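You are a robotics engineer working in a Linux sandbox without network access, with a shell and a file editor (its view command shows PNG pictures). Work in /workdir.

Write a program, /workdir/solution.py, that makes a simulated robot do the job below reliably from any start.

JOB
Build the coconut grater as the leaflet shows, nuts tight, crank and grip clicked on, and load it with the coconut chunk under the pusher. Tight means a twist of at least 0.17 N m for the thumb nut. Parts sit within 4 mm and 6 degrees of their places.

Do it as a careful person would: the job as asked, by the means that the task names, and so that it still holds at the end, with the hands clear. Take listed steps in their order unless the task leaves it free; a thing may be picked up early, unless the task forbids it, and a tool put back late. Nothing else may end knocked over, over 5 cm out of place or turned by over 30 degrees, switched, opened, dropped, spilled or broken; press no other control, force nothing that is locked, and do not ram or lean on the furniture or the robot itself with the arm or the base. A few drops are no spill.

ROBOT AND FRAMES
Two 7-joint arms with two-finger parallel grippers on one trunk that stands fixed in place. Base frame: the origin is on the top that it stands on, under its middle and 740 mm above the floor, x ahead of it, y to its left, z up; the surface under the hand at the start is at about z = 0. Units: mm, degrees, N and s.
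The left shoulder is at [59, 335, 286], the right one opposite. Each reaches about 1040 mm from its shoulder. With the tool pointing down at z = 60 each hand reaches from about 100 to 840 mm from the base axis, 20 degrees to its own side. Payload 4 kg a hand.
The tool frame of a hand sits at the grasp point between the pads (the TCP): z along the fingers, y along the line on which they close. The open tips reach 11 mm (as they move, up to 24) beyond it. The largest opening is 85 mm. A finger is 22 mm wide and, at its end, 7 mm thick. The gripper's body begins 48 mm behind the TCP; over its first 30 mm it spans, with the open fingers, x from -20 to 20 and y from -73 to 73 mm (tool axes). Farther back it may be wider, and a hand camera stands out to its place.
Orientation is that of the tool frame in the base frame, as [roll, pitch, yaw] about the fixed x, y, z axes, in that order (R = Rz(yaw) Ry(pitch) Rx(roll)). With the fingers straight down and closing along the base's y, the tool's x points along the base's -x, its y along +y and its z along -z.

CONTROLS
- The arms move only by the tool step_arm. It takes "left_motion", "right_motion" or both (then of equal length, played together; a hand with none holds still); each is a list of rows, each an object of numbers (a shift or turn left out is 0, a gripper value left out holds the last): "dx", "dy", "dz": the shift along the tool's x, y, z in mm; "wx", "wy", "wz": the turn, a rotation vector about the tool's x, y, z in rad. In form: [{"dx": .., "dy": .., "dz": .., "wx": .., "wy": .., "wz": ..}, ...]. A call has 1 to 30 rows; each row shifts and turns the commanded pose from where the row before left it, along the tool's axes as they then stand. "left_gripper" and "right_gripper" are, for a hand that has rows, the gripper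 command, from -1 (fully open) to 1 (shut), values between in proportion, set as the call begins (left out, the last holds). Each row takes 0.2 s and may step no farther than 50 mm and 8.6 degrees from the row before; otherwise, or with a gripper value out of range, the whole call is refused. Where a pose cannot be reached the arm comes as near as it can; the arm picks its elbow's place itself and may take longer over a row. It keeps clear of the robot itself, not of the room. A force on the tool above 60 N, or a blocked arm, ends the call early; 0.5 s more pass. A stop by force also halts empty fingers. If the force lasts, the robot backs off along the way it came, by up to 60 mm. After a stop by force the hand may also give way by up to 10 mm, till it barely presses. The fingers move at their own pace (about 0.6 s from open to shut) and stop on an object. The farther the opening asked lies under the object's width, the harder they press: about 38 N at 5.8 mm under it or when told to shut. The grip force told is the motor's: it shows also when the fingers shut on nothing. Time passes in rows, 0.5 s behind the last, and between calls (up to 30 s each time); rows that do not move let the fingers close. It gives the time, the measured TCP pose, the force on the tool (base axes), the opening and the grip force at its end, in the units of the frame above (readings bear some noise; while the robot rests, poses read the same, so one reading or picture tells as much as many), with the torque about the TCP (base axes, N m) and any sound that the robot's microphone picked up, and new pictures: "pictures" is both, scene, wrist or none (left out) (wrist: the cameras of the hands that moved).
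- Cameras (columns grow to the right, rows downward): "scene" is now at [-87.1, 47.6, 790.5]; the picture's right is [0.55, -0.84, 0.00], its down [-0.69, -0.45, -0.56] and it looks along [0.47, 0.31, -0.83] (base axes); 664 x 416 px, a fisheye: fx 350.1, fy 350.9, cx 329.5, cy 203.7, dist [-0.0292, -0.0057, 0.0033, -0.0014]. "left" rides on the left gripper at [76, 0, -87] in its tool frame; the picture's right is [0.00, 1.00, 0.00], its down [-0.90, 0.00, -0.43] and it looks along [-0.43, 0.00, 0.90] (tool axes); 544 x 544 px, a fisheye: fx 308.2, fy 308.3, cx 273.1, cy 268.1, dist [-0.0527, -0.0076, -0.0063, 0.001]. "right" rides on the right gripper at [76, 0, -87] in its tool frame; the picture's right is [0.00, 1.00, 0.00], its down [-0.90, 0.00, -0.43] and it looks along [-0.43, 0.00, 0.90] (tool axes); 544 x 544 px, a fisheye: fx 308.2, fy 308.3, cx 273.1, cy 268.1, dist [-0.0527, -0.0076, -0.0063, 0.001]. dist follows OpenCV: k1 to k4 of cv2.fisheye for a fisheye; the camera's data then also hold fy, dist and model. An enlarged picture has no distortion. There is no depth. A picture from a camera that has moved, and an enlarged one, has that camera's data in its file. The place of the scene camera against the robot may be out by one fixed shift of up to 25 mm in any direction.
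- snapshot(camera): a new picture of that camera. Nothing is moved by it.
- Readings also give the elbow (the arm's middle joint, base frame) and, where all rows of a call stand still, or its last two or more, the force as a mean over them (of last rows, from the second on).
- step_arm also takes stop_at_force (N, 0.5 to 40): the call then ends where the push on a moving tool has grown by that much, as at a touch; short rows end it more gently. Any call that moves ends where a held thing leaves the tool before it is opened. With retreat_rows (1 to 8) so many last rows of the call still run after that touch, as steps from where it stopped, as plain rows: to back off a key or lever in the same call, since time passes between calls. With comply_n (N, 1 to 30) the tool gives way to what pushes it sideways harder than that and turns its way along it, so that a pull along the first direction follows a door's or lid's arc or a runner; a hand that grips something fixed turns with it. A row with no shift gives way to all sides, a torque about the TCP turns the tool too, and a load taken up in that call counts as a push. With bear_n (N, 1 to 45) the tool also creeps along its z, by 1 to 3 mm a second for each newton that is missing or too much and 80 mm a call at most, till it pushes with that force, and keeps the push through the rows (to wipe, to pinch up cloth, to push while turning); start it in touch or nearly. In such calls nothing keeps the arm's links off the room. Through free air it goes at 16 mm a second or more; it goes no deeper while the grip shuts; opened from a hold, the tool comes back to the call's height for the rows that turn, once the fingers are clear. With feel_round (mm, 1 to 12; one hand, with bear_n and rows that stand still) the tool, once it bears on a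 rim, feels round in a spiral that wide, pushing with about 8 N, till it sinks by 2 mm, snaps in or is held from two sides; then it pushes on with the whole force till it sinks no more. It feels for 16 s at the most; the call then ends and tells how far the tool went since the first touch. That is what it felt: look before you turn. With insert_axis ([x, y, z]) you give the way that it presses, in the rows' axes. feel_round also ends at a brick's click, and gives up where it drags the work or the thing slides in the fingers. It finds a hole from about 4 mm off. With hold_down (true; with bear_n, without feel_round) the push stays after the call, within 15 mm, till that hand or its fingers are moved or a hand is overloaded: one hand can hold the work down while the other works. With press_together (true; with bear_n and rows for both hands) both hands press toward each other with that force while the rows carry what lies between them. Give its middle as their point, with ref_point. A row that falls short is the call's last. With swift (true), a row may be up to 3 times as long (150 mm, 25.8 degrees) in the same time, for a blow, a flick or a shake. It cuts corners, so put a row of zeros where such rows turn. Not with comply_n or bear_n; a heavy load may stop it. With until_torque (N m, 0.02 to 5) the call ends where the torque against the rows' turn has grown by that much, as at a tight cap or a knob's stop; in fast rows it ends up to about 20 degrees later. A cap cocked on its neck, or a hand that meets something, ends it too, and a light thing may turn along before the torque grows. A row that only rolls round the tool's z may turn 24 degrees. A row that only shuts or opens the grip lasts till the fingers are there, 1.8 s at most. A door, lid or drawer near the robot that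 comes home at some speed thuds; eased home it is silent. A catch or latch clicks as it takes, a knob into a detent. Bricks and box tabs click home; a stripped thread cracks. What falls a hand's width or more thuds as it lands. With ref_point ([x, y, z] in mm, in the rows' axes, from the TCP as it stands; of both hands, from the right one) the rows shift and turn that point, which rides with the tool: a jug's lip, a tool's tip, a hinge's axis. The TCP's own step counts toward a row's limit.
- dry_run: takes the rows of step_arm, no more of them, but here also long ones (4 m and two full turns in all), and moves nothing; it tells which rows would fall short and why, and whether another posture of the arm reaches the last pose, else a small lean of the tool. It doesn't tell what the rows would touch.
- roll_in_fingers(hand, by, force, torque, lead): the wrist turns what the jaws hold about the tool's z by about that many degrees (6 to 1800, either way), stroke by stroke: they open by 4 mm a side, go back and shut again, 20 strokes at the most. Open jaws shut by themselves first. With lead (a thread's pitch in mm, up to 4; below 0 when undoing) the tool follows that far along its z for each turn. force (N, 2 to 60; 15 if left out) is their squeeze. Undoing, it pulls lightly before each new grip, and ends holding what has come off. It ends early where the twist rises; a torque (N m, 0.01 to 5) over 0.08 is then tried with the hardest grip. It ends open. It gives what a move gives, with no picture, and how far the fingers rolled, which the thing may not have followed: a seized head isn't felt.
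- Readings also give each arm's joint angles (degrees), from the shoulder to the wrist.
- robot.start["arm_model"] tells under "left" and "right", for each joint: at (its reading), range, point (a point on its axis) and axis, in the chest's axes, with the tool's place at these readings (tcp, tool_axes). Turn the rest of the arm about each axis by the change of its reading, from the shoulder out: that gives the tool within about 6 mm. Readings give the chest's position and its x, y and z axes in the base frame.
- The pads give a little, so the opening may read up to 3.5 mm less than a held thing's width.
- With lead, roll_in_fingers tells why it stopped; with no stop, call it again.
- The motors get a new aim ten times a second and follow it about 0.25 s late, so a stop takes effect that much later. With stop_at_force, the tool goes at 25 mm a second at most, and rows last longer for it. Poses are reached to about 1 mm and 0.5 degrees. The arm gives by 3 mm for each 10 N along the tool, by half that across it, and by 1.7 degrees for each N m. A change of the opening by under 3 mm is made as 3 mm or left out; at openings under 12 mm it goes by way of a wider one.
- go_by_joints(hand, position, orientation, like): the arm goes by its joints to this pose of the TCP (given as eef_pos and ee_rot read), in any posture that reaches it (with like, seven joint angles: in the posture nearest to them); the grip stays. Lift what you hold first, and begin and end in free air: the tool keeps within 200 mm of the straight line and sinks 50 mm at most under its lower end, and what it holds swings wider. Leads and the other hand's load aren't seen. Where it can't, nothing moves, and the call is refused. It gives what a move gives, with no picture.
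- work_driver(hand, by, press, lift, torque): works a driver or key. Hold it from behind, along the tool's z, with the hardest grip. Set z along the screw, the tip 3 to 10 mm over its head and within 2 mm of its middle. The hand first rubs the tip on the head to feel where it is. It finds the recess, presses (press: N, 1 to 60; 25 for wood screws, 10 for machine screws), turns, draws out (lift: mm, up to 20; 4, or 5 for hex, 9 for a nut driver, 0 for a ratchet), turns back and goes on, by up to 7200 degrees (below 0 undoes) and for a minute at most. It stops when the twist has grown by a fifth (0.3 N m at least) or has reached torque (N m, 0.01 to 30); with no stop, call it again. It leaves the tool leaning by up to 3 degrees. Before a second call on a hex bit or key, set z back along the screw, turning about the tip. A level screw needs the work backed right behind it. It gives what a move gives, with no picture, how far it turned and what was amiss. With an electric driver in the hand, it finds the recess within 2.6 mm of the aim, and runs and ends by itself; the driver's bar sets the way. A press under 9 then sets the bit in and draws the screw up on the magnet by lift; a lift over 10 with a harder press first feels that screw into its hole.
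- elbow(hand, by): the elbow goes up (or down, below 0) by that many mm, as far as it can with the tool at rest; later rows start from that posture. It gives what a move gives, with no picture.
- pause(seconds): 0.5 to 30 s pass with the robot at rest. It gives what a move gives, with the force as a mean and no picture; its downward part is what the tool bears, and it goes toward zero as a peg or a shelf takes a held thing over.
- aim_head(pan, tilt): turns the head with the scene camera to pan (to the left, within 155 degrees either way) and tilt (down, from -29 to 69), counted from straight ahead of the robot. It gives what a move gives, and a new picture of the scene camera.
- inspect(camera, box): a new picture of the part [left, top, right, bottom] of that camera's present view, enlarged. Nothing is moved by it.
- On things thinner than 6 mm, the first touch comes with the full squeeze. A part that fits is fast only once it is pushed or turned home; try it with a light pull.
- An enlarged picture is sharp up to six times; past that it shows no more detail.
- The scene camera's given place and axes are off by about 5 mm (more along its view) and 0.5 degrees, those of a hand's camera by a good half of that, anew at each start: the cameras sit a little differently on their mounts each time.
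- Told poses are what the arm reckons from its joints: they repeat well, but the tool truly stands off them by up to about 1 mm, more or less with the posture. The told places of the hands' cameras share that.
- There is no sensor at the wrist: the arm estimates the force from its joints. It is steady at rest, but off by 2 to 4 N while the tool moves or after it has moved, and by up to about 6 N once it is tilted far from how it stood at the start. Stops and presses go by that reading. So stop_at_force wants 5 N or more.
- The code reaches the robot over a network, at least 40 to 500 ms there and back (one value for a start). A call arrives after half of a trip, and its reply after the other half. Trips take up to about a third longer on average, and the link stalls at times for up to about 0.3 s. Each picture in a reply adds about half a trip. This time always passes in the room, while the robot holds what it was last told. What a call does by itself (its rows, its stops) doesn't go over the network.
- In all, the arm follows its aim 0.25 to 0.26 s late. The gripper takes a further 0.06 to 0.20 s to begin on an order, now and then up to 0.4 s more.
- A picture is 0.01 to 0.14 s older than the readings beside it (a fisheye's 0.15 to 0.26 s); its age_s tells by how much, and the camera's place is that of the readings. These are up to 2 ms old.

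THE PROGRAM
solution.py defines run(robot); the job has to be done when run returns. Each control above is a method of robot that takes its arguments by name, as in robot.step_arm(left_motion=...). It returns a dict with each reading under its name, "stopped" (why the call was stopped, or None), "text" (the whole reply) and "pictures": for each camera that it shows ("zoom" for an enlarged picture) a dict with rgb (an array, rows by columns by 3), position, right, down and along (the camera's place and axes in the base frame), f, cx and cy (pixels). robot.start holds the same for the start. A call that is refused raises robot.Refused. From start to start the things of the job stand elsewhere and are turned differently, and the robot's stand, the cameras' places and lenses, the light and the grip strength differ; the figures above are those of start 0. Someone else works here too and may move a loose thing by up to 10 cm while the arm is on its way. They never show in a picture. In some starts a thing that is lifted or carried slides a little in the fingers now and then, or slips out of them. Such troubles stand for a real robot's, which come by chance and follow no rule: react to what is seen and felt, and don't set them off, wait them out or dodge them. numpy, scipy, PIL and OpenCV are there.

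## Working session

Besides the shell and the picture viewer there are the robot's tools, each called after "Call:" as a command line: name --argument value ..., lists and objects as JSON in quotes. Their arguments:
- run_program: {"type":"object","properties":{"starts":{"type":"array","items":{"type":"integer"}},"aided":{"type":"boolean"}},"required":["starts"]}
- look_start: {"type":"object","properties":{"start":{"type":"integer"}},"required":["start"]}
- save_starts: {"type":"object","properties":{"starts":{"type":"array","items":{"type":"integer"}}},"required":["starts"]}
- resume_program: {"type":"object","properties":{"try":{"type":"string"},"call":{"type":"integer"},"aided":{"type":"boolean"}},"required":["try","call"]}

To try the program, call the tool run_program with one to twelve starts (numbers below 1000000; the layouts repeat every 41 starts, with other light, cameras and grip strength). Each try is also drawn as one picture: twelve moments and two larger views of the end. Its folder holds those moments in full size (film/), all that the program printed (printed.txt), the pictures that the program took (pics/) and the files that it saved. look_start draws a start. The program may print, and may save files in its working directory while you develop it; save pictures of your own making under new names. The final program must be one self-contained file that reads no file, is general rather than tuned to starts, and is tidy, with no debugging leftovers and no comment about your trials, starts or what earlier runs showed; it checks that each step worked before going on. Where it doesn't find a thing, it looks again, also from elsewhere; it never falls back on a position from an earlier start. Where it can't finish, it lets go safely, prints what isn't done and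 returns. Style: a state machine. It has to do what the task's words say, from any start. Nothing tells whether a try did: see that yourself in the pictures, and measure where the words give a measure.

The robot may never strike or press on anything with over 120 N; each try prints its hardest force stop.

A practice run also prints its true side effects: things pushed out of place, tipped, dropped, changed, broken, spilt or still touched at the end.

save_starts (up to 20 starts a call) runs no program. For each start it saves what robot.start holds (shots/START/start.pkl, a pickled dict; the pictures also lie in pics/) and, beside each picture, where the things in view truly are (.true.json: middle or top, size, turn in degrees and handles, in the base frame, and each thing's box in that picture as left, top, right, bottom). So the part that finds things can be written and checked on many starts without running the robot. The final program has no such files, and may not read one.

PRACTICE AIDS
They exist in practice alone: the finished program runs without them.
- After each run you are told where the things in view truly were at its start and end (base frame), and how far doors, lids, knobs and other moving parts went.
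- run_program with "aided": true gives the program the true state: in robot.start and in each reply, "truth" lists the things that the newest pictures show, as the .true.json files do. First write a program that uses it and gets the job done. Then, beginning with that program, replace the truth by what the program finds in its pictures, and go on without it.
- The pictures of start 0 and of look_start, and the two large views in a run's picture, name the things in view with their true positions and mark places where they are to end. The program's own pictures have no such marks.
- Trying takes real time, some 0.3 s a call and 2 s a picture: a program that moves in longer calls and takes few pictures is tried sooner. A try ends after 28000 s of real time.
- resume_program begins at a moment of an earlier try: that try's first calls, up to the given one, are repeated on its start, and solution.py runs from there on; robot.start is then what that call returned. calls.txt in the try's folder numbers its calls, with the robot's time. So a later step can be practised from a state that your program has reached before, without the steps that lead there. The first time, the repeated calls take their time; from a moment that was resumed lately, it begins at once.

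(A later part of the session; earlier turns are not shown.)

```bash
cd /workdir; cat src/a_geom.py src/b_shapes.py src/c_parts.py
```

```text
import copy
import math
from dataclasses import dataclass, field
from enum import Enum, auto

import cv2
import numpy as np
from scipy.sparse.csgraph import dijkstra
from scipy.spatial import ConvexHull
from scipy.spatial.transform import Rotation

# ----------------------------------------------------------------------------
# Poses are 4 x 4 matrices; lengths are in mm, angles in degrees.
# ----------------------------------------------------------------------------

X, Y, Z = np.eye(3)


def unit(v):
    v = np.asarray(v, float)
    return v / np.maximum(np.linalg.norm(v, axis=-1, keepdims=True), 1e-12)


def pose(position=(0, 0, 0), rotation=None):
    T = np.eye(4)
    T[:3, 3] = position
    if rotation is not None:
        T[:3, :3] = rotation
    return T


def shift(x=0.0, y=0.0, z=0.0):
    return pose((x, y, z))


def turn(axis, degrees):
    return pose(rotation=Rotation.from_rotvec(unit(axis) * math.radians(degrees)).as_matrix())


def inverse(T):
    return pose(-T[:3, :3].T @ T[:3, 3], T[:3, :3].T)


def apply(T, points):
    return np.asarray(points, float) @ T[:3, :3].T + T[:3, 3]


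def moved(T, offset):
    return pose(T[:3, 3] + offset, T[:3, :3])


def from_twist(twist):
    return pose(twist[:3], Rotation.from_rotvec(twist[3:]).as_matrix())


def to_twist(T):
    return np.concatenate([T[:3, 3], Rotation.from_matrix(T[:3, :3]).as_rotvec()])


def gap(A, B):
    """Distance and angle between two poses."""
    twist = to_twist(inverse(A) @ B)
    return np.linalg.norm(twist[:3]), math.degrees(np.linalg.norm(twist[3:]))


def angle_between(a, b):
    return math.degrees(math.acos(np.clip(unit(a) @ unit(b), -1, 1)))


def heading(v):
    return math.degrees(math.atan2(v[1], v[0]))


def wrap(degrees):
    return (degrees + 180) % 360 - 180


def swing(a, b):
    """The least turn that takes direction a to direction b."""
    return turn(np.cross(a, b) + 1e-9 * X, angle_between(a, b))


def tool_pose(position, fingers, camera_side):
    """A tool pose from the way its fingers point and the side that its camera is on."""
    z = unit(fingers)
    x = unit(np.asarray(camera_side, float) - z * (z @ camera_side))
    return pose(position, np.column_stack([x, np.cross(z, x), z]))


def level(degrees):
    return np.array([math.cos(math.radians(degrees)), math.sin(math.radians(degrees)), 0.0])


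# ----------------------------------------------------------------------------
# Shapes: triangle meshes with the edges that a camera can see.
# ----------------------------------------------------------------------------

@dataclass
class Piece:
    vertices: np.ndarray
    faces: np.ndarray
    lines: list = field(default_factory=list)

    def placed(self, T):
        lines = [(apply(T, a), apply(T, b), T[:3, :3] @ n) for a, b, n in self.lines]
        return Piece(apply(T, self.vertices), self.faces, lines)


def loft(rings):
    """A closed skin over rings of equally many points."""
    rings = np.array(rings, float)
    count, size = rings.shape[:2]
    i, j = np.mgrid[:count - 1, :size].reshape(2, -1)
    a, b = i * size + j, i * size + (j + 1) % size
    faces = np.concatenate([np.stack([a, b, b + size], 1), np.stack([a, b + size, a + size], 1)])
    vertices = rings.reshape(-1, 3)
    same = (np.linalg.norm(vertices[:, None] - vertices, axis=2) < 1e-6).argmax(1)
    faces = same[faces]
    faces = faces[(faces != np.roll(faces, 1, 1)).all(1)]
    return Piece(vertices, faces if np.linalg.det(vertices[faces]).sum() > 0 else faces[:, ::-1])


def lathe(profile, sides=32):
    """Turns (radius, z) points about z; with four sides the radius is half the square's width."""
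    t = (np.arange(sides) + 0.5) * 2 * np.pi / sides
    scale = math.sqrt(2) if sides == 4 else 1.0
    return loft([np.stack([r * scale * np.cos(t), r * scale * np.sin(t), np.full(sides, z)], 1)
                 for r, z in profile])


def block(low, high, rounding=0.0):
    middle, half = np.add(high, low) / 2, np.subtract(high, low) / 2
    if not rounding:
        cube = lathe([(0, -1), (1, -1), (1, 1), (0, 1)], 4)
        return Piece(middle + cube.vertices * half, cube.faces)
    ball = unit([(i, j, k) for i in range(5) for j in range(5) for k in range(5) if i + j + k == 4])
    signs = np.array([(i, j, k) for i in (-1, 1) for j in (-1, 1) for k in (-1, 1)])
    pattern = (signs[:, None] * (3 + ball)).reshape(-1, 3)
    hull = ConvexHull(pattern)
    faces = hull.simplices.copy()
    inward = np.linalg.det(pattern[faces]) < 0
    faces[inward] = faces[inward, ::-1]
    core = half - rounding
    lines = []
    for corner in signs:
        for axis in np.eye(3)[corner > 0]:
            normal = unit(corner * (1 - axis))
            lines.append((middle + corner * core + rounding * normal,
                          middle + (corner - 2 * axis) * core + rounding * normal, normal))
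    return Piece(middle + (signs[:, None] * (core + rounding * ball)).reshape(-1, 3), faces, lines)


def arch(inner, outer, x0, x1):
    """A wall between two (y, z) outlines, from x0 to x1."""
    rings = [np.array([(x0, *a), (x1, *a), (x1, *b), (x0, *b)]) for a, b in zip(inner, outer)]
    return loft([np.tile(rings[0].mean(0), (4, 1)), *rings, np.tile(rings[-1].mean(0), (4, 1))])


def mark(centre, normal, radius):
    """A circle drawn on a surface: the rim of a hole."""
    T = pose(centre) @ swing(Z, normal)
    points = apply(T, [radius * level(a) for a in range(0, 361, 20)])
    lines = [(a, b, unit(normal)) for a, b in zip(points, points[1:])]
    return Piece(np.zeros((0, 3)), np.zeros((0, 3), int), lines)


def unhidden(points, eye, triangles):
    """Tells which points no triangle hides from the eye."""
    seen = np.ones(len(points), bool)
    if not len(points) or not len(triangles):
        return seen
    a, b, c = (triangles - eye).transpose(1, 0, 2)
    volume = np.einsum('ij,ij->i', a, np.cross(b, c))
    a, b, c, volume = (v[volume < 0] for v in (a, b, c, volume))
    rays = points - eye
    rays = (rays * (1 - 0.6 / np.linalg.norm(rays, axis=1, keepdims=True))).astype(np.float32)
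    sides = [rays @ (np.cross(p, q) / volume[:, None]).T.astype(np.float32) for p, q in ((a, b), (b, c), (c, a))]
    inside = (sides[0] >= 0) & (sides[1] >= 0) & (sides[2] >= 0) & (sides[0] + sides[1] + sides[2] > 1)
    return ~inside.any(1)


class Shape:
    CREASE = math.cos(math.radians(32))

    def __init__(self, pieces):
        ends, normals, marked = [], [], []
        for piece in pieces:
            v, f = piece.vertices, piece.faces
            face_normals = unit(np.cross(v[f[:, 1]] - v[f[:, 0]], v[f[:, 2]] - v[f[:, 0]]))
            sides = {}
            for face, n in zip(f.tolist(), face_normals):
                for k in range(3):
                    sides.setdefault(tuple(sorted((face[k], face[k - 1]))), []).append(n)
            for (i, j), n in sides.items():
                ends.append((v[i], v[j]))
                normals.append((n[0], n[-1]))
                marked.append(False)
            for a, b, n in piece.lines:
                ends.append((a, b))
                normals.append((n, n))
                marked.append(True)
        self.ends, self.normals, self.marked = np.array(ends), np.array(normals), np.array(marked)
        self.bend = np.einsum('ij,ij->i', self.normals[:, 0], self.normals[:, 1])
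        self.lengths = np.linalg.norm(self.ends[:, 1] - self.ends[:, 0], axis=1)
        self.triangles = np.concatenate([p.vertices[p.faces] for p in pieces])
        self.corners = np.unique(self.triangles.reshape(-1, 3).round(2), axis=0)
        self.low, self.high = self.corners.min(0), self.corners.max(0)
        self.middle = (self.low + self.high) / 2
        self.radius = np.linalg.norm(self.corners - self.middle, axis=1).max()

    def outline(self, eye, count):
        """About count points on the edges seen from the eye: points, directions, on the silhouette."""
        facing = np.einsum('ikj,ij->ik', self.normals, unit(eye - self.ends.mean(1)))
        front = facing > 0
        silhouette = (front[:, 0] != front[:, 1]) & (self.bend < 0.9999)
        inner = front.all(1) & ((self.bend < self.CREASE) | (self.marked & (facing[:, 0] > 0.3)))
        edges = np.flatnonzero(silhouette | inner)
        run = np.cumsum(self.lengths[edges])
        along = (np.arange(count) + 0.5) * run[-1] / count
        k = np.searchsorted(run, along)
        edges = edges[k]
        t = (run[k] - along) / self.lengths[edges]
        a, b = self.ends[edges, 0], self.ends[edges, 1]
        points = a + t[:, None] * (b - a)
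        seen = unhidden(points, eye, self.triangles)
        return points[seen], unit(b - a)[seen], silhouette[edges][seen]


# ----------------------------------------------------------------------------
# The gripper and the parts of the kit, each in a frame of its own.
# ----------------------------------------------------------------------------

OPEN = 85.0


def tip_reach(width):
    """How far beyond the TCP the finger tips are at this opening."""
    return 24.2 - 57.15 * (1 - math.sqrt(1 - ((width / 2 - 5.6) / 57.15) ** 2))


def pads(width):
    tip = tip_reach(width)
    side = [(11, tip - 37.5)] + [(6 + 5 * math.cos(a), tip - 5 + 5 * math.sin(a)) for a in np.linspace(0, np.pi / 2, 5)]
    side += [(-x, z) for x, z in side[::-1]]
    pieces = []
    for sign in (1, -1):
        inner, outer = sign * (width / 2 + 0.2), sign * (width / 2 + 6.85)
        pieces.append(loft([[(0, inner, tip - 15)] * len(side), [(x, inner, z) for x, z in side],
                            [(x, outer, z) for x, z in side], [(0, outer, tip - 15)] * len(side)]))
    return pieces


def linkage(width):
    """Triangles round all of the gripper but its pads: what it hides from its own camera."""
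    tip, face = tip_reach(width), width / 2
    pieces = [block((-20, -42, -100), (20, 42, -48))]
    for sign in (1, -1):
        sections = [(8, face + 7, face + 14, tip - 6), (9, face + 7, face + 14, tip - 37),
                    (15, face - 1, face + 31, tip - 39), (20, 5, 72, -78)]
        rings = [[(x, sign * a, z), (-x, sign * a, z), (-x, sign * b, z), (x, sign * b, z)] for x, a, b, z in sections]
        pieces.append(loft([[np.mean(rings[0], 0)] * 4, *rings, [np.mean(rings[-1], 0)] * 4]))
    return np.concatenate([p.vertices[p.faces] for p in pieces])


def hand_spheres(width):
    """Spheres (x, y, z, radius) in the tool frame that cover the hand, with a little room to spare."""
    tip, face = tip_reach(width), width / 2
    balls = []
    for s in (1, -1):
        balls += [(x, s * (face + 3.5), tip - back, 3.6) for x in (-7.2, 0, 7.2) for back in (3.8, 12, 22, 33)]
        balls += [(0, s * (face + 7), tip - back, 7.5) for back in (13, 22, 32)]
        knuckle, elbow = np.array([face + 21, tip - 46]), np.array([58 + face * 0.1, -72 - face * 0.35])
        for x in (-6, 6):
            balls.append((x, s * (face + 7), tip - 44, 9))
            balls += [(x, s * y, z, 10.5) for y, z in np.linspace(knuckle, elbow, 4)]
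        balls += [(0, s * 22, -68, 22), (0, s * 24, -90, 25), (64, s * 24, -158, 28)]
    balls += [(0, 0, -68, 22), (0, 0, -120, 42), (0, 0, -155, 46), (-38, 0, -105, 26),
              (88, 0, -104, 25), (55, 0, -116, 16), (64, 0, -158, 28)]
    return np.array(balls)


@dataclass
class Grasp:
    tool: np.ndarray
    width: float
    opening: float
    cost: float


def grasps(point, fingers, closing, width, depth, tilts=(0,), spare=14.0, cost=0.0, best_tilt=0.0, best_side=0):
    """Grasps that put a point of the part between the pads, depth mm from their tips.

    The tool is tilted about the closing line, and its camera is on either side.
    """
    found = []
    for tilt in tilts:
        z = turn(closing, tilt)[:3, :3] @ fingers
        tip = np.add(point, z * (depth - 6 * abs(math.sin(math.radians(tilt)))))
        for side in (1, -1):
            tool = tool_pose(tip - z * tip_reach(width), z, side * np.cross(closing, z))
            price = cost + (abs(tilt - best_tilt) / 20) ** 1.5 + (1.5 if side == -best_side else 0)
            found.append(Grasp(tool, width, min(width + spare, OPEN), price))
    return found


def shaft_grasps():
    """The drum's shaft, held aslant with a corner of the pads next to the collar."""
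    found = []
    for tilt, cost in ((45, 0), (35, 0.6), (55, 0.3), (65, 1.0), (25, 2.0), (75, 2.5)):
        z = turn(Y, tilt)[:3, :3] @ -Z
        x = np.cross(Y, z)
        corner = np.array([0, 0, 75.3]) - 6 * x * np.sign(-x[2])
        for side in (1, -1):
            found.append(Grasp(tool_pose(corner + z * (5 - tip_reach(12)), z, side * x), 12, 32, cost))
    return found


def about_z(count):
    return [turn(Z, 360 * k / count) for k in range(count)]


def half_circle(radius, z, side):
    t = np.linspace(0, np.pi, 17)
    return np.stack([radius * np.cos(t), z + side * radius * np.sin(t)], 1)


def housing(z, side):
    """The half pipe of the cradle or the hood, with its notched end wall."""
    notch = ([(7, z + side * 6.5 * k / 4) for k in range(4)] + [(7 - 14 * k / 8, z + side * 6.5) for k in range(9)]
             + [(-7, z + side * 6.5 * k / 4) for k in (3, 2, 1, 0)])
    outer = half_circle(32, z, side)
    return [arch(half_circle(25.7, z, side), outer, -28, 22), arch(notch, outer, 22, 28)]


def tube(inner, outer, bottom, top, sides):
    return lathe([(inner, bottom), (outer, bottom), (outer, top), (inner, top), (inner, bottom)], sides)


def box(low, high):
    return np.add(high, low) / 2, np.subtract(high, low) / 2, 0.0


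def rod(radius, bottom, top, x=0.0, y=0.0):
    return np.array([x, y, (bottom + top) / 2]), np.array([radius, radius, (top - bottom) / 2]), radius


@dataclass
class Kind:
    """A kind of part: its looks, its solids, how it rests on the table and how it may be held."""
    label: str
    colour: str
    shape: Shape
    solids: list
    symmetries: list
    grasps: list = field(default_factory=list)
    rests: list = field(default_factory=lambda: [np.eye(4)])
    turned: bool = False


def make_kinds():
    both = (1, -1)
    leans = (0, 15, -15, 30, -30)
    kinds = {
        'base': Kind(
            'base', 'green',
            Shape([block((-95, -60, 0), (95, 60, 14), 3), tube(14.5, 21.5, 14, 44.2, 4).placed(shift(40)),
                   tube(29, 31.8, 14, 18.3, 32).placed(shift(-33)), *(mark((40, s * 21.5, 30), s * Y, 3.5) for s in both)]),
            [box((-95, -60, 0), (95, 60, 14)), box((18.5, -21.5, 14), (61.5, 21.5, 44)), rod(32, 14, 18.5, -33)],
            about_z(1)),
        'bowl': Kind(
            'catch bowl', 'white',
            Shape([lathe([(0, 0), (26.4, 0), (26.4, 5), (37.3, 15), (40.8, 27), (43.2, 41.3), (40.1, 41.3),
                          (37.8, 27), (34.3, 16), (22.6, 3.1), (0, 3.1)], 40)]),
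            [rod(27, 0, 8), rod(39, 8, 22), rod(43.3, 22, 41.5)], about_z(12),
            grasps((39.6, 0, 34), turn(Y, 10)[:3, :3] @ -Z, turn(Y, 10)[:3, :3] @ X, 4, 8, (0, 15, -15), spare=18),
            turned=True),
        'post': Kind(
            'post', 'steel',
            Shape([lathe([(0, 0), (12.5, 0), (13.95, 2), (13.95, 85), (9, 85), (9, 99), (7, 101), (0, 101)], 4),
                   *(mark((0, s * 13.95, 16), s * Y, 4) for s in both)]),
            [box((-14, -14, 0), (14, 14, 85)), box((-9, -9, 85), (9, 9, 101))], about_z(2),
            [g for closing in (X, Y) for g in grasps((0, 0, 74), -Z, closing, 28, 10, leans + (45, -45))]),
        'pin': Kind(
            'lock pin', 'brass',
            Shape([block((-9, -9, 0), (9, 9, 20), 1.5), lathe([(0, 0), (3, 0), (3, -46), (1.2, -51), (0, -51)], 20)]),
            [box((-9, -9, 0), (9, 9, 20)), rod(3, -51, 0)], about_z(4),
            grasps((0, 0, 13.5), -Y, X, 18, 7, (0, 15, 30, 45), best_tilt=20, best_side=-1),
            [shift(0, 0, 9) @ turn(X, 90)]),
        'cradle': Kind(
            'drum cradle', 'green',
            Shape([*housing(49.5, -1), block((-16.6, -16.6, 0), (16.6, 16.6, 21)),
                   block((-12.1, 29, 42.3), (12.1, 66.1, 49.3), 0.8), block((-12.1, -66.1, 42.3), (12.1, -29, 49.3), 0.8),
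                   *(lathe([(0, 49.3), (3, 49.3), (3, 68.8), (2, 69.8), (0, 69.8)], 16).placed(shift(0, s * 56)) for s in both)]),
            [box((-28, -32, 18), (28, 32, 49.5)), box((-17, -17, 0), (17, 17, 18)), box((-12, -66, 42), (12, 66, 49.5)),
             *(rod(3, 49, 70, 0, s * 56) for s in both)], about_z(1),
            grasps((0, 0, 49.5), -Z, X, 56, 34.5, (0,), spare=16)
            + grasps((0, 0, 49.5), -Z, X, 56, 36, (15, -15, 28, -28), spare=16)),
        'drum': Kind(
            'grater drum', 'steel',
            Shape([lathe([(0, 0), (25.1, 0), (25.1, 53.1), (6, 53.1), (6, 65.3), (10.6, 65.3), (10.6, 68.8), (6, 68.8),
                          (6, 90.2), (4.3, 92.5), (0, 92.5)])]),
            [rod(25, 0, 53), rod(10.6, 65, 69), rod(6, 53, 92.5)], about_z(24), shaft_grasps(), turned=True),
        'hood': Kind(
            'feed hood', 'green',
            Shape([*housing(0, 1), tube(17.2, 20.7, 24, 77.8, 4),
                   block((-12.1, 29, 0.2), (12.1, 66.1, 7.8), 0.8), block((-12.1, -66.1, 0.2), (12.1, -29, 7.8), 0.8),
                   *(mark((0, s * 56, 7.8), Z, 3.7) for s in both)]),
            [box((-28, -32, 0), (28, 32, 18)), box((-28, -26, 18), (28, 26, 32)), box((-21, -21, 32), (21, 21, 78)),
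             box((-12, -66, 0), (12, 66, 8))], about_z(1),
            [g for closing in (X, Y) for g in grasps((0, 0, 62), -Z, closing, 41.5, 12, leans)]),
        'nut': Kind(
            'thumb nut', 'brass',
            Shape([lathe([(3.3, 0), (8, 0), (8, 12.6), (12.2, 12.6), (12.2, 23.8), (4.3, 23.8), (3.3, 22.7), (3.3, 0)])]),
            [rod(8, 0, 12.6), rod(12.4, 12.6, 24)], about_z(12), grasps((0, 0, 18), -Z, X, 24, 8)[:1], turned=True),
        'crank': Kind(
            'crank', 'steel',
            Shape([lathe([(0, 12), (6.2, 12), (6.2, 1.3), (7.8, 0), (12.1, 0), (12.1, 16.2), (10.9, 17.4), (0, 17.4)]),
                   block((9, -8, 0.2), (78, 8, 8.2), 1.2),
                   lathe([(0, 8.2), (4, 8.2), (4, 29.8), (2.6, 31.4), (0, 31.4)], 20).placed(shift(70))]),
            [rod(12, 0, 17.5), box((9, -8, 0), (78, 8, 8.3)), rod(4, 8, 31.5, 70)], about_z(1),
            [g for up in both for g in grasps((0, 0, 21), -up * Y, up * X, 24, 10, (0, 15, 30), best_tilt=15, best_side=-1)],
            [shift(0, 0, 12) @ turn(Y, 2.9) @ turn(X, s * 90) for s in both]),
        'grip': Kind(
            'crank grip', 'wood',
            Shape([lathe([(0, 20), (4.3, 20), (4.3, 1.5), (5.9, 0), (10.1, 0), (10.6, 0.5), (10.6, 26), (12.1, 36.4),
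                          (9.2, 44.4), (8, 45.2), (0, 45.2)]),
                   *(Piece(np.zeros((0, 3)), np.zeros((0, 3), int), [(10.65 * level(a) + 26 * Z, 10.65 * level(a + 15) + 26 * Z, level(a + 7.5))])
                     for a in range(0, 360, 15))]),
            [rod(11, 0, 28), rod(12, 28, 45)], about_z(24),
            grasps((0, 0, 14.5), -Y, X, 21, 8.5, (15, 30, 45), best_tilt=30, best_side=-1),
            [shift(0, 0, 10.5) @ turn(X, 87.7)], turned=True),
        'chunk': Kind(
            'coconut chunk', 'nut meat',
            Shape([block((-11.9, -11.9, 0), (11.9, 11.9, 20.8), 2), block((-11.9, -11.9, 20.8), (11.9, 11.9, 23.6), 1.2)]),
            [box((-12, -12, 0), (12, 12, 24))], about_z(4), grasps((0, 0, 23.6), -Z, X, 24, 6.5)[:1]),
        'pusher': Kind(
            'pusher', 'wood',
            Shape([block((-16, -16, 0), (16, 16, 39.8)),
                   lathe([(0, 39.8), (8, 39.8), (8, 51), (14, 54), (14, 64), (8, 69), (0, 69)])]),
            [box((-16, -16, 0), (16, 16, 40)), rod(14, 40, 69)], about_z(4),
            grasps((0, 0, 40), -Z, X, 32, 7.5, (0, 15, -15, 30, -30))[::2]),
    }
    return kinds
```

```bash
cd /workdir; cat src/d_view.py src/e_room.py
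```

```text
# ----------------------------------------------------------------------------
# Pictures, and the fitting of shapes to the edges in them.
# ----------------------------------------------------------------------------

class View:
    """A picture with its camera; mount is the correction of the camera's told pose."""

    def __init__(self, picture, mount=None):
        axes = np.column_stack([picture['right'], picture['down'], picture['along']])
        self.told = pose(picture['position'], Rotation.from_matrix(axes).as_matrix())
        self.pose = self.told if mount is None else self.told @ mount
        self.focal = np.array([picture['f'], picture.get('fy', picture['f'])], float)
        self.centre = np.array([picture['cx'], picture['cy']], float)
        self.dist = picture.get('dist') if picture.get('model') == 'fisheye' else None
        self.rgb = np.ascontiguousarray(picture['rgb'][..., :3])
        self.size = np.array(self.rgb.shape[1::-1])
        self.screens = np.zeros((0, 3, 3))
        self.cache = {}

    @property
    def eye(self):
        return self.pose[:3, 3]

    def project(self, points):
        p = (np.asarray(points, float) - self.eye) @ self.pose[:3, :3]
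        if self.dist is None:
            return p[..., :2] / np.maximum(p[..., 2:], 1e-3) * self.focal + self.centre
        r = np.maximum(np.linalg.norm(p[..., :2], axis=-1, keepdims=True), 1e-9)
        t = np.arctan2(r, p[..., 2:])
        bent = t * (1 + sum(k * t ** (2 * i + 2) for i, k in enumerate(self.dist)))
        return p[..., :2] / r * bent * self.focal + self.centre

    def on_plane(self, pixels, height):
        """Where pixels of an enlarged picture meet a level plane."""
        flat = (np.asarray(pixels, float) - self.centre) / self.focal
        rays = np.concatenate([flat, np.ones_like(flat[..., :1])], -1) @ self.pose[:3, :3].T
        return self.eye + rays * (height - self.eye[2]) / np.minimum(rays[..., 2:], -1e-3)

    def shows(self, pixels, margin=2):
        return ((pixels >= margin) & (pixels <= self.size - 1 - margin)).all(-1)

    def scale(self, point):
        """Pixels to the mm at that point."""
        return self.focal[0] / max((point - self.eye) @ self.pose[:3, 2], 20.0)

    def smooth(self, sigma):
        """The blurred picture, as brightness and two colour differences."""
        if sigma not in self.cache:
            tone = np.log(cv2.GaussianBlur(self.rgb.astype(np.float32), (0, 0), sigma) + 25)
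            mix = np.array([[0.3, 0.45, 0.25], [1.2, -1.2, 0], [0.4, 0.4, -0.8]], np.float32)
            self.cache[sigma] = tone @ (100 * mix.T)
        return self.cache[sigma]

    def sample(self, pixels, sigma):
        grid = pixels.reshape(len(pixels), -1, 2).astype(np.float32)
        values = cv2.remap(self.smooth(sigma), grid, None, cv2.INTER_LINEAR, borderMode=cv2.BORDER_REPLICATE)
        return values.reshape(*pixels.shape[:-1], 3)


@dataclass
class Match:
    """Edge points of a shape and the picture edges found beside them."""
    points: np.ndarray
    normals: np.ndarray
    targets: np.ndarray
    weights: np.ndarray
    silhouette: np.ndarray
    scale: float

    def errors(self, view, T):
        """Distances in mm from the projected points to their edges."""
        return ((view.project(apply(T, self.points)) - self.targets) * self.normals).sum(1) / self.scale


def match_edges(view, shape, T, reach, count=420):
    """Looks for picture edges within reach (mm) of the shape's edges at pose T."""
    points, directions, silhouette = shape.outline(apply(inverse(T), view.eye), count)
    world = apply(T, points)
    pixels = view.project(world)
    tangents = view.project(apply(T, points + 0.5 * directions)) - pixels
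    scale = view.scale(apply(T, shape.middle))
    keep = view.shows(pixels, 4) & (np.linalg.norm(tangents, axis=1) > 0.1 * scale)
    keep[keep] = unhidden(world[keep], view.eye, view.screens)
    points, pixels, tangents, silhouette = points[keep], pixels[keep], unit(tangents[keep]), silhouette[keep]
    normals = tangents[:, ::-1] * (1, -1)
    if not len(points):
        return Match(points, normals, pixels, np.zeros(0), silhouette, scale)
    span = max(reach * scale, 2.0)
    stride = 0.5 if span < 8 else 1.0
    sigma = 0.9 if span < 12 else 1.6
    offsets = np.arange(-math.ceil(span / stride) - 2, math.ceil(span / stride) + 3) * stride
    grid = (pixels[:, None, None] + offsets[:, None, None] * normals[:, None, None]
            + np.array([-2.0, 0.0, 2.0])[:, None] * sigma * tangents[:, None, None])
    profile = view.sample(grid, sigma).mean(2)
    slope = np.linalg.norm(profile[:, 2:] - profile[:, :-2], axis=2) * sigma / stride
    before, here, after = slope[:, :-2], slope[:, 1:-1], slope[:, 2:]
    offsets = offsets[2:-2]
    contrast = np.clip((here - 1.5) / 4.0, 0, 1) * (here >= before) * (here > after)
    merit = contrast * here ** 0.3 * np.exp(-1.5 * (offsets / span) ** 2)
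    rows, best = np.arange(len(points)), merit.argmax(1)
    a, b, c = before[rows, best], here[rows, best], after[rows, best]
    found = offsets[best] + stride * np.clip(0.5 * (a - c) / np.minimum(a - 2 * b + c, -1e-6), -0.5, 0.5)
    return Match(points, normals, pixels + found[:, None] * normals, contrast[rows, best], silhouette, scale)


def edge_maps(view, blur):
    """For each of eight directions, how near each pixel is to an edge that faces that way."""
    if ('maps', blur) not in view.cache:
        tone = view.smooth(0.9 if blur < 2.5 else 1.3)
        gx, gy = (cv2.Sobel(tone, cv2.CV_32F, *order, scale=0.25) for order in ((1, 0), (0, 1)))
        xx, yy, xy = (gx * gx).sum(2), (gy * gy).sum(2), (gx * gy).sum(2)
        facing = 0.5 * np.arctan2(2 * xy, xx - yy)
        slope = np.sqrt(xx + yy) * (0.9 if blur < 2.5 else 1.3)
        u, v = np.meshgrid(*(np.arange(n, dtype=np.float32) for n in view.size))
        ridge = np.ones(slope.shape, bool)
        for s in (1, -1):
            ridge &= slope >= cv2.remap(slope, u + s * np.cos(facing), v + s * np.sin(facing), cv2.INTER_LINEAR)
        strength = np.clip((slope - 2.0) / 5.0, 0, 1) * ridge
        maps = []
        for k in range(8):
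            wide = cv2.dilate(strength * np.clip((np.cos(2 * (facing - k * np.pi / 8)) - 0.5) / 0.35, 0, 1).astype(np.float32),
                              cv2.getStructuringElement(cv2.MORPH_ELLIPSE, (2 * round(blur) + 1,) * 2))
            maps.append(cv2.GaussianBlur(wide, (0, 0), 0.6 * blur))
        view.cache['maps', blur] = np.array(maps)
    return view.cache['maps', blur]


def scan(view, shape, poses, tolerance, count=160):
    """Scores poses of a shape that lie close together by the picture edges under its edges."""
    middle = poses[len(poses) // 2]
    points, directions, _ = shape.outline(apply(inverse(middle), view.eye), count)
    world = apply(middle, points)
    keep = view.shows(view.project(world)) & unhidden(world, view.eye, view.screens)
    if keep.sum() < 12:
        return np.zeros(len(poses))
    maps = edge_maps(view, max(1, round(tolerance * view.scale(apply(middle, shape.middle)))))
    rotations, origins = poses[:, :3, :3].transpose(0, 2, 1), poses[:, None, :3, 3]
    pixels = view.project(points[keep] @ rotations + origins)
    tangents = view.project((points + directions)[keep] @ rotations + origins) - pixels
    bins = np.round(np.arctan2(tangents[..., 0], -tangents[..., 1]) * 8 / np.pi).astype(int) % 8
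    u, v = np.clip(np.round(pixels), 0, view.size - 1).astype(int).transpose(2, 0, 1)
    return maps[bins, v, u].mean(1)


def fit(sights, spread, reaches, start=None):
    """Finds the values that lay shapes on their edges, and the share of edge points that agree.

    A sight is (view, shape, place); place(values) gives the shape's pose. The values are
    expected within spread of zero.
    """
    spread = np.asarray(spread, float)
    values = np.zeros(len(spread)) if start is None else np.array(start, float)
    free = np.flatnonzero(spread)
    prior = 1 / spread[free] ** 2

    def errors(at):
        return np.concatenate([m.errors(view, place(at)) for m, (view, _, place) in zip(matches, sights)])

    for reach in reaches:
        matches = [match_edges(view, shape, place(values), reach) for view, shape, place in sights]
        trust = np.concatenate([m.weights * np.where(m.silhouette, 1.0, 0.6) for m in matches])
        if len(trust) < 12:
            return values, 0.0
        blur = np.concatenate([np.full(len(m.weights), max(0.35 * reach, 0.6 / m.scale)) for m in matches])
        miss = errors(values)
        nudges = 0.01 * spread[free, None] * np.eye(len(spread))[free]
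        slopes = np.stack([(errors(values + d) - miss) / d.sum() for d in nudges], 1)
        for _ in range(3):
            weights = 0.15 * trust / (blur * (1 + (miss / blur) ** 2)) ** 2
            change = -np.linalg.solve(slopes.T @ (slopes * weights[:, None]) + np.diag(prior),
                                      slopes.T @ (weights * miss) + prior * values[free])
            values[free] += change
            miss = miss + slopes @ change
    near = np.concatenate([np.full(len(m.weights), max(0.5, 1.0 / m.scale)) for m in matches])
    return values, float(np.mean(np.concatenate([m.weights for m in matches]) * (np.abs(miss) < near)))


def locate(views, shape, guess, spread, frame=None, seeds=3):
    """Refines a pose; spread is how far it may be off along and about the axes of frame (mm, degrees)."""
    frame = shift(*apply(guess, shape.middle)) if frame is None else frame
    spread = np.concatenate([spread[:3], np.radians(spread[3:])])
    local = inverse(frame) @ guess

    def place(values):
        return frame @ from_twist(values) @ local

    lever = np.linalg.norm(apply(local, shape.corners), axis=1).max()
    extents = 2 * spread * (1, 1, 1, lever, lever, lever)
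    pitch = 0.9
    while np.prod(2 * (extents // pitch) + 1) > 4000:
        pitch *= 1.15
    axes = [np.arange(-(e // pitch), e // pitch + 1) * pitch for e in extents]
    grid = np.stack(np.meshgrid(*axes, indexing='ij'), -1).reshape(-1, 6)
    twists = grid / (1, 1, 1, lever, lever, lever)
    moves = np.tile(np.eye(4), (len(grid), 1, 1))
    moves[:, :3, 3], moves[:, :3, :3] = twists[:, :3], Rotation.from_rotvec(twists[:, 3:]).as_matrix()
    merit = sum(scan(view, shape, frame @ moves @ local, 0.6 * pitch) for view in views) / len(views)
    merit -= 0.01 * ((twists / np.maximum(spread, 1e-9)) ** 2).sum(1)
    results = []
    for _ in range(seeds):
        k = merit.argmax()
        if results and merit[k] < 0.75 * top:
            break
        top = merit[k] if not results else top
        reaches = [r for r in (3.0, 2.0) if r < 1.5 * pitch] + [1.4, 1.0, 0.7]
        values, score = fit([(view, shape, place) for view in views], spread, reaches, twists[k])
        results.append((score - 0.005 * ((values / np.maximum(spread, 1e-9)) ** 2).sum(), score, place(values)))
        merit[np.linalg.norm(grid - grid[k], axis=1) < 2.1 * pitch] = -1
    _, score, found = max(results, key=lambda r: r[0])
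    return found, score


# ----------------------------------------------------------------------------
# The arms' kinematics, and the room that they must keep clear of.
# ----------------------------------------------------------------------------

class Chain:
    """One arm's joints. Angles are in radians here; everything works on whole batches."""

    SWIVELS = np.radians([0, 20, -20, 45, -45, 75, -75, 110, -110])
    LINKS = [(1, 3, t, 58) for t in (0.45, 0.7)] + [(1, 3, 1.0, 66)] + \
            [(3, 5, t, 57) for t in (0.25, 0.5, 0.75)] + [(3, 5, 1.0, 62)] + [(5, 6, t, 52) for t in (0.35, 0.7)]

    def __init__(self, start, side):
        model, chest = start['arm_model'][side], np.array(start['chest position'])
        self.limits = np.radians(model['range'])
        self.points, self.axes = np.array(model['point']) + chest, unit(model['axis'])
        self.tool = pose(np.array(model['tcp']) + chest, Rotation.from_matrix(np.array(model['tool_axes']).T).as_matrix())
        tools, points, axes = self.forward(-np.radians([model['at']]))
        self.tool, self.points, self.axes = tools[0], points[0], axes[0]
        self.signs = np.sign(self.axes[np.arange(7), [2, 1, 2, 1, 2, 1, 2]])
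        self.radii = np.array([link[3] for link in self.LINKS], float)

    def forward(self, joints):
        """Tool poses, and a point and the direction of each joint's axis."""
        count = len(joints)
        rotation, offset = np.tile(np.eye(3), (count, 1, 1)), np.zeros((count, 3))
        points, axes = np.zeros((count, 7, 3)), np.zeros((count, 7, 3))
        for k in range(7):
            points[:, k], axes[:, k] = rotation @ self.points[k] + offset, rotation @ self.axes[k]
            cross = np.cross(np.eye(3), self.axes[k])
            angle = joints[:, k, None, None]
            rotation = rotation @ (np.eye(3) + np.sin(angle) * cross + (1 - np.cos(angle)) * (cross @ cross))
            offset = points[:, k] - rotation @ self.points[k]
        tools = np.tile(np.eye(4), (count, 1, 1))
        tools[:, :3, :3], tools[:, :3, 3] = rotation @ self.tool[:3, :3], rotation @ self.tool[:3, 3] + offset
        return tools, points, axes

    def seeds(self, targets):
        """Rough postures for each target: every swivel of the elbow, with the wrist bent either way."""
        heights = self.points[:, 2]
        upper, fore, hand = heights[3] - heights[1], heights[5] - heights[3], self.tool[2, 3] - heights[5]
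        index, swivel = (a.ravel() for a in np.meshgrid(np.arange(len(targets)), self.SWIVELS))
        wrist = targets[index, :3, 3] - hand * targets[index, :3, 2] - self.points[1]
        bend = np.arccos(np.clip(((wrist ** 2).sum(1) - upper ** 2 - fore ** 2) / (2 * upper * fore), -1, 1))
        vx, vy, vz = fore * np.sin(bend) * np.cos(swivel), fore * np.sin(bend) * np.sin(swivel), upper + fore * np.cos(bend)
        lean = np.arccos(np.clip(wrist[:, 2] / np.hypot(vx, vz), -1, 1)) - np.arctan2(vx, vz)
        pan = np.arctan2(wrist[:, 1], wrist[:, 0]) - np.arctan2(vy, vx * np.cos(lean) + vz * np.sin(lean))
        forearm = (Rotation.from_euler('ZYZ', np.stack([pan, lean, swivel], 1))
                   * Rotation.from_rotvec(bend[:, None] * Y)).as_matrix()
        rest = forearm.transpose(0, 2, 1) @ targets[index, :3, :3] @ self.tool[:3, :3].T
        a, b, c = np.arctan2(rest[:, 1, 2], rest[:, 0, 2]), np.arccos(np.clip(rest[:, 2, 2], -1, 1)), np.arctan2(rest[:, 2, 1], -rest[:, 2, 0])
        joints = np.concatenate([np.stack([pan, lean, swivel, bend, a, b, c], 1),
                                 np.stack([pan, lean, swivel, bend, a + np.pi, -b, c + np.pi], 1)])
        joints = (joints * self.signs + np.pi) % (2 * np.pi) - np.pi
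        usable = self.margin(joints) > 0
        return np.tile(index, 2)[usable], joints[usable]

    def track(self, joints, targets, rounds=4):
        """Moves postures to their targets with the least joint motion; tells which arrive."""
        for _ in range(rounds + 1):
            tools, points, axes = self.forward(joints)
            twist = Rotation.from_matrix(targets[:, :3, :3] @ tools[:, :3, :3].transpose(0, 2, 1)).as_rotvec()
            miss = np.concatenate([(targets[:, :3, 3] - tools[:, :3, 3]) / 300, twist], 1)
            if np.abs(miss).max() < 0.002:
                break
            columns = np.concatenate([np.cross(axes, tools[:, None, :3, 3] - points) / 300, axes], 2)
            step = columns @ np.linalg.solve(columns.transpose(0, 2, 1) @ columns + 2e-3 * np.eye(6), miss[..., None])
            joints = joints + np.clip(step[..., 0], -0.4, 0.4)
        return joints, np.abs(miss).max(1) < 0.01, self.link_spheres(points)

    def link_spheres(self, points):
        return np.stack([points[:, a] + t * (points[:, b] - points[:, a]) for a, b, t, _ in self.LINKS], 1)

    def margin(self, joints):
        """Degrees left before the nearest joint limit."""
        return np.degrees(np.minimum(joints - self.limits[:, 0], self.limits[:, 1] - joints).min(-1))

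    def strain(self, joints):
        """A price for postures near limits or with the wrist straight, and for a swivelled arm."""
        room = np.degrees(np.minimum(joints - self.limits[:, 0], self.limits[:, 1] - joints))
        angles = np.degrees(np.abs(joints))
        return ((np.maximum((30, 20, 30, 15, 30, 18, 30) - room, 0) / 8) ** 2).sum(-1) \
            + (np.maximum(25 - angles[..., 5], 0) / 10) ** 2 \
            + (np.maximum(-np.degrees(joints[..., 1]) * self.signs[1] - 20, 0) / 8) ** 2 \
            + (angles[..., 2] / 70) ** 2 + (angles[..., 4] / 100) ** 2 + (angles[..., 0] / 120) ** 2


class Solids:
    """Boxes, rods and balls, for the distance of spheres from them."""

    def __init__(self, entries=(), balls=()):
        self.entries, self.balls = list(entries), list(balls)

    def add(self, T, solids):
        self.entries += [(T @ shift(*middle), half, radius) for middle, half, radius in solids]
        return self

    def __add__(self, other):
        return Solids(self.entries + other.entries, self.balls + other.balls)

    def clearance(self, centres, radii, far=60.0):
        """For each batch of spheres (batches, spheres, 3), the least distance to any solid."""
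        least = np.full(len(centres), float(far))
        if not len(centres):
            return least
        centres = centres.astype(np.float32)
        low, high = centres.min(1) - radii.max() - far, centres.max(1) + radii.max() + far
        for T, half, radius in self.entries:
            extent = np.abs(T[:3, :3]) @ half
            near = np.flatnonzero(((high > T[:3, 3] - extent) & (low < T[:3, 3] + extent)).all(1))
            if not len(near):
                continue
            local = np.abs((centres[near] - T[:3, 3].astype(np.float32)) @ T[:3, :3].astype(np.float32))
            if radius:
                across = np.hypot(local[..., 0], local[..., 1]) - radius
            else:
                a, b = local[..., 0] - half[0], local[..., 1] - half[1]
                across = np.hypot(np.maximum(a, 0), np.maximum(b, 0)) + np.minimum(np.maximum(a, b), 0)
            along = local[..., 2] - half[2]
            distance = np.hypot(np.maximum(across, 0), np.maximum(along, 0)) + np.minimum(np.maximum(across, along), 0)
            least[near] = np.minimum(least[near], (distance - radii).min(1))
        for ball in self.balls:
            near = np.flatnonzero(((high > ball[:3] - ball[3]) & (low < ball[:3] + ball[3])).all(1))
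            distance = np.linalg.norm(centres[near] - ball[:3].astype(np.float32), axis=2) - ball[3]
            least[near] = np.minimum(least[near], (distance - radii).min(1))
        return least


def cover(solids, T):
    """Spheres that roughly cover a part's solids, in the frame in which the part has pose T."""
    balls = []
    for middle, half, _ in solids:
        radius = max(half.min(), 6.0)
        spans = [np.linspace(-r, r, math.ceil(r / radius) + 1) if r > 0.5 else [0] for r in half - radius]
        points = np.stack(np.meshgrid(*spans), -1).reshape(-1, 3) + middle
        balls += [(*p, 1.15 * radius) for p in apply(T, points)]
    return np.array(balls)


def crowding(clearance, wanted):
    """A price that rises as the clearance falls short of the one wanted, without bound at a touch."""
    return np.where(clearance > 0, 3 * np.maximum(1 - clearance / wanted, 0) ** 2, np.inf)
```

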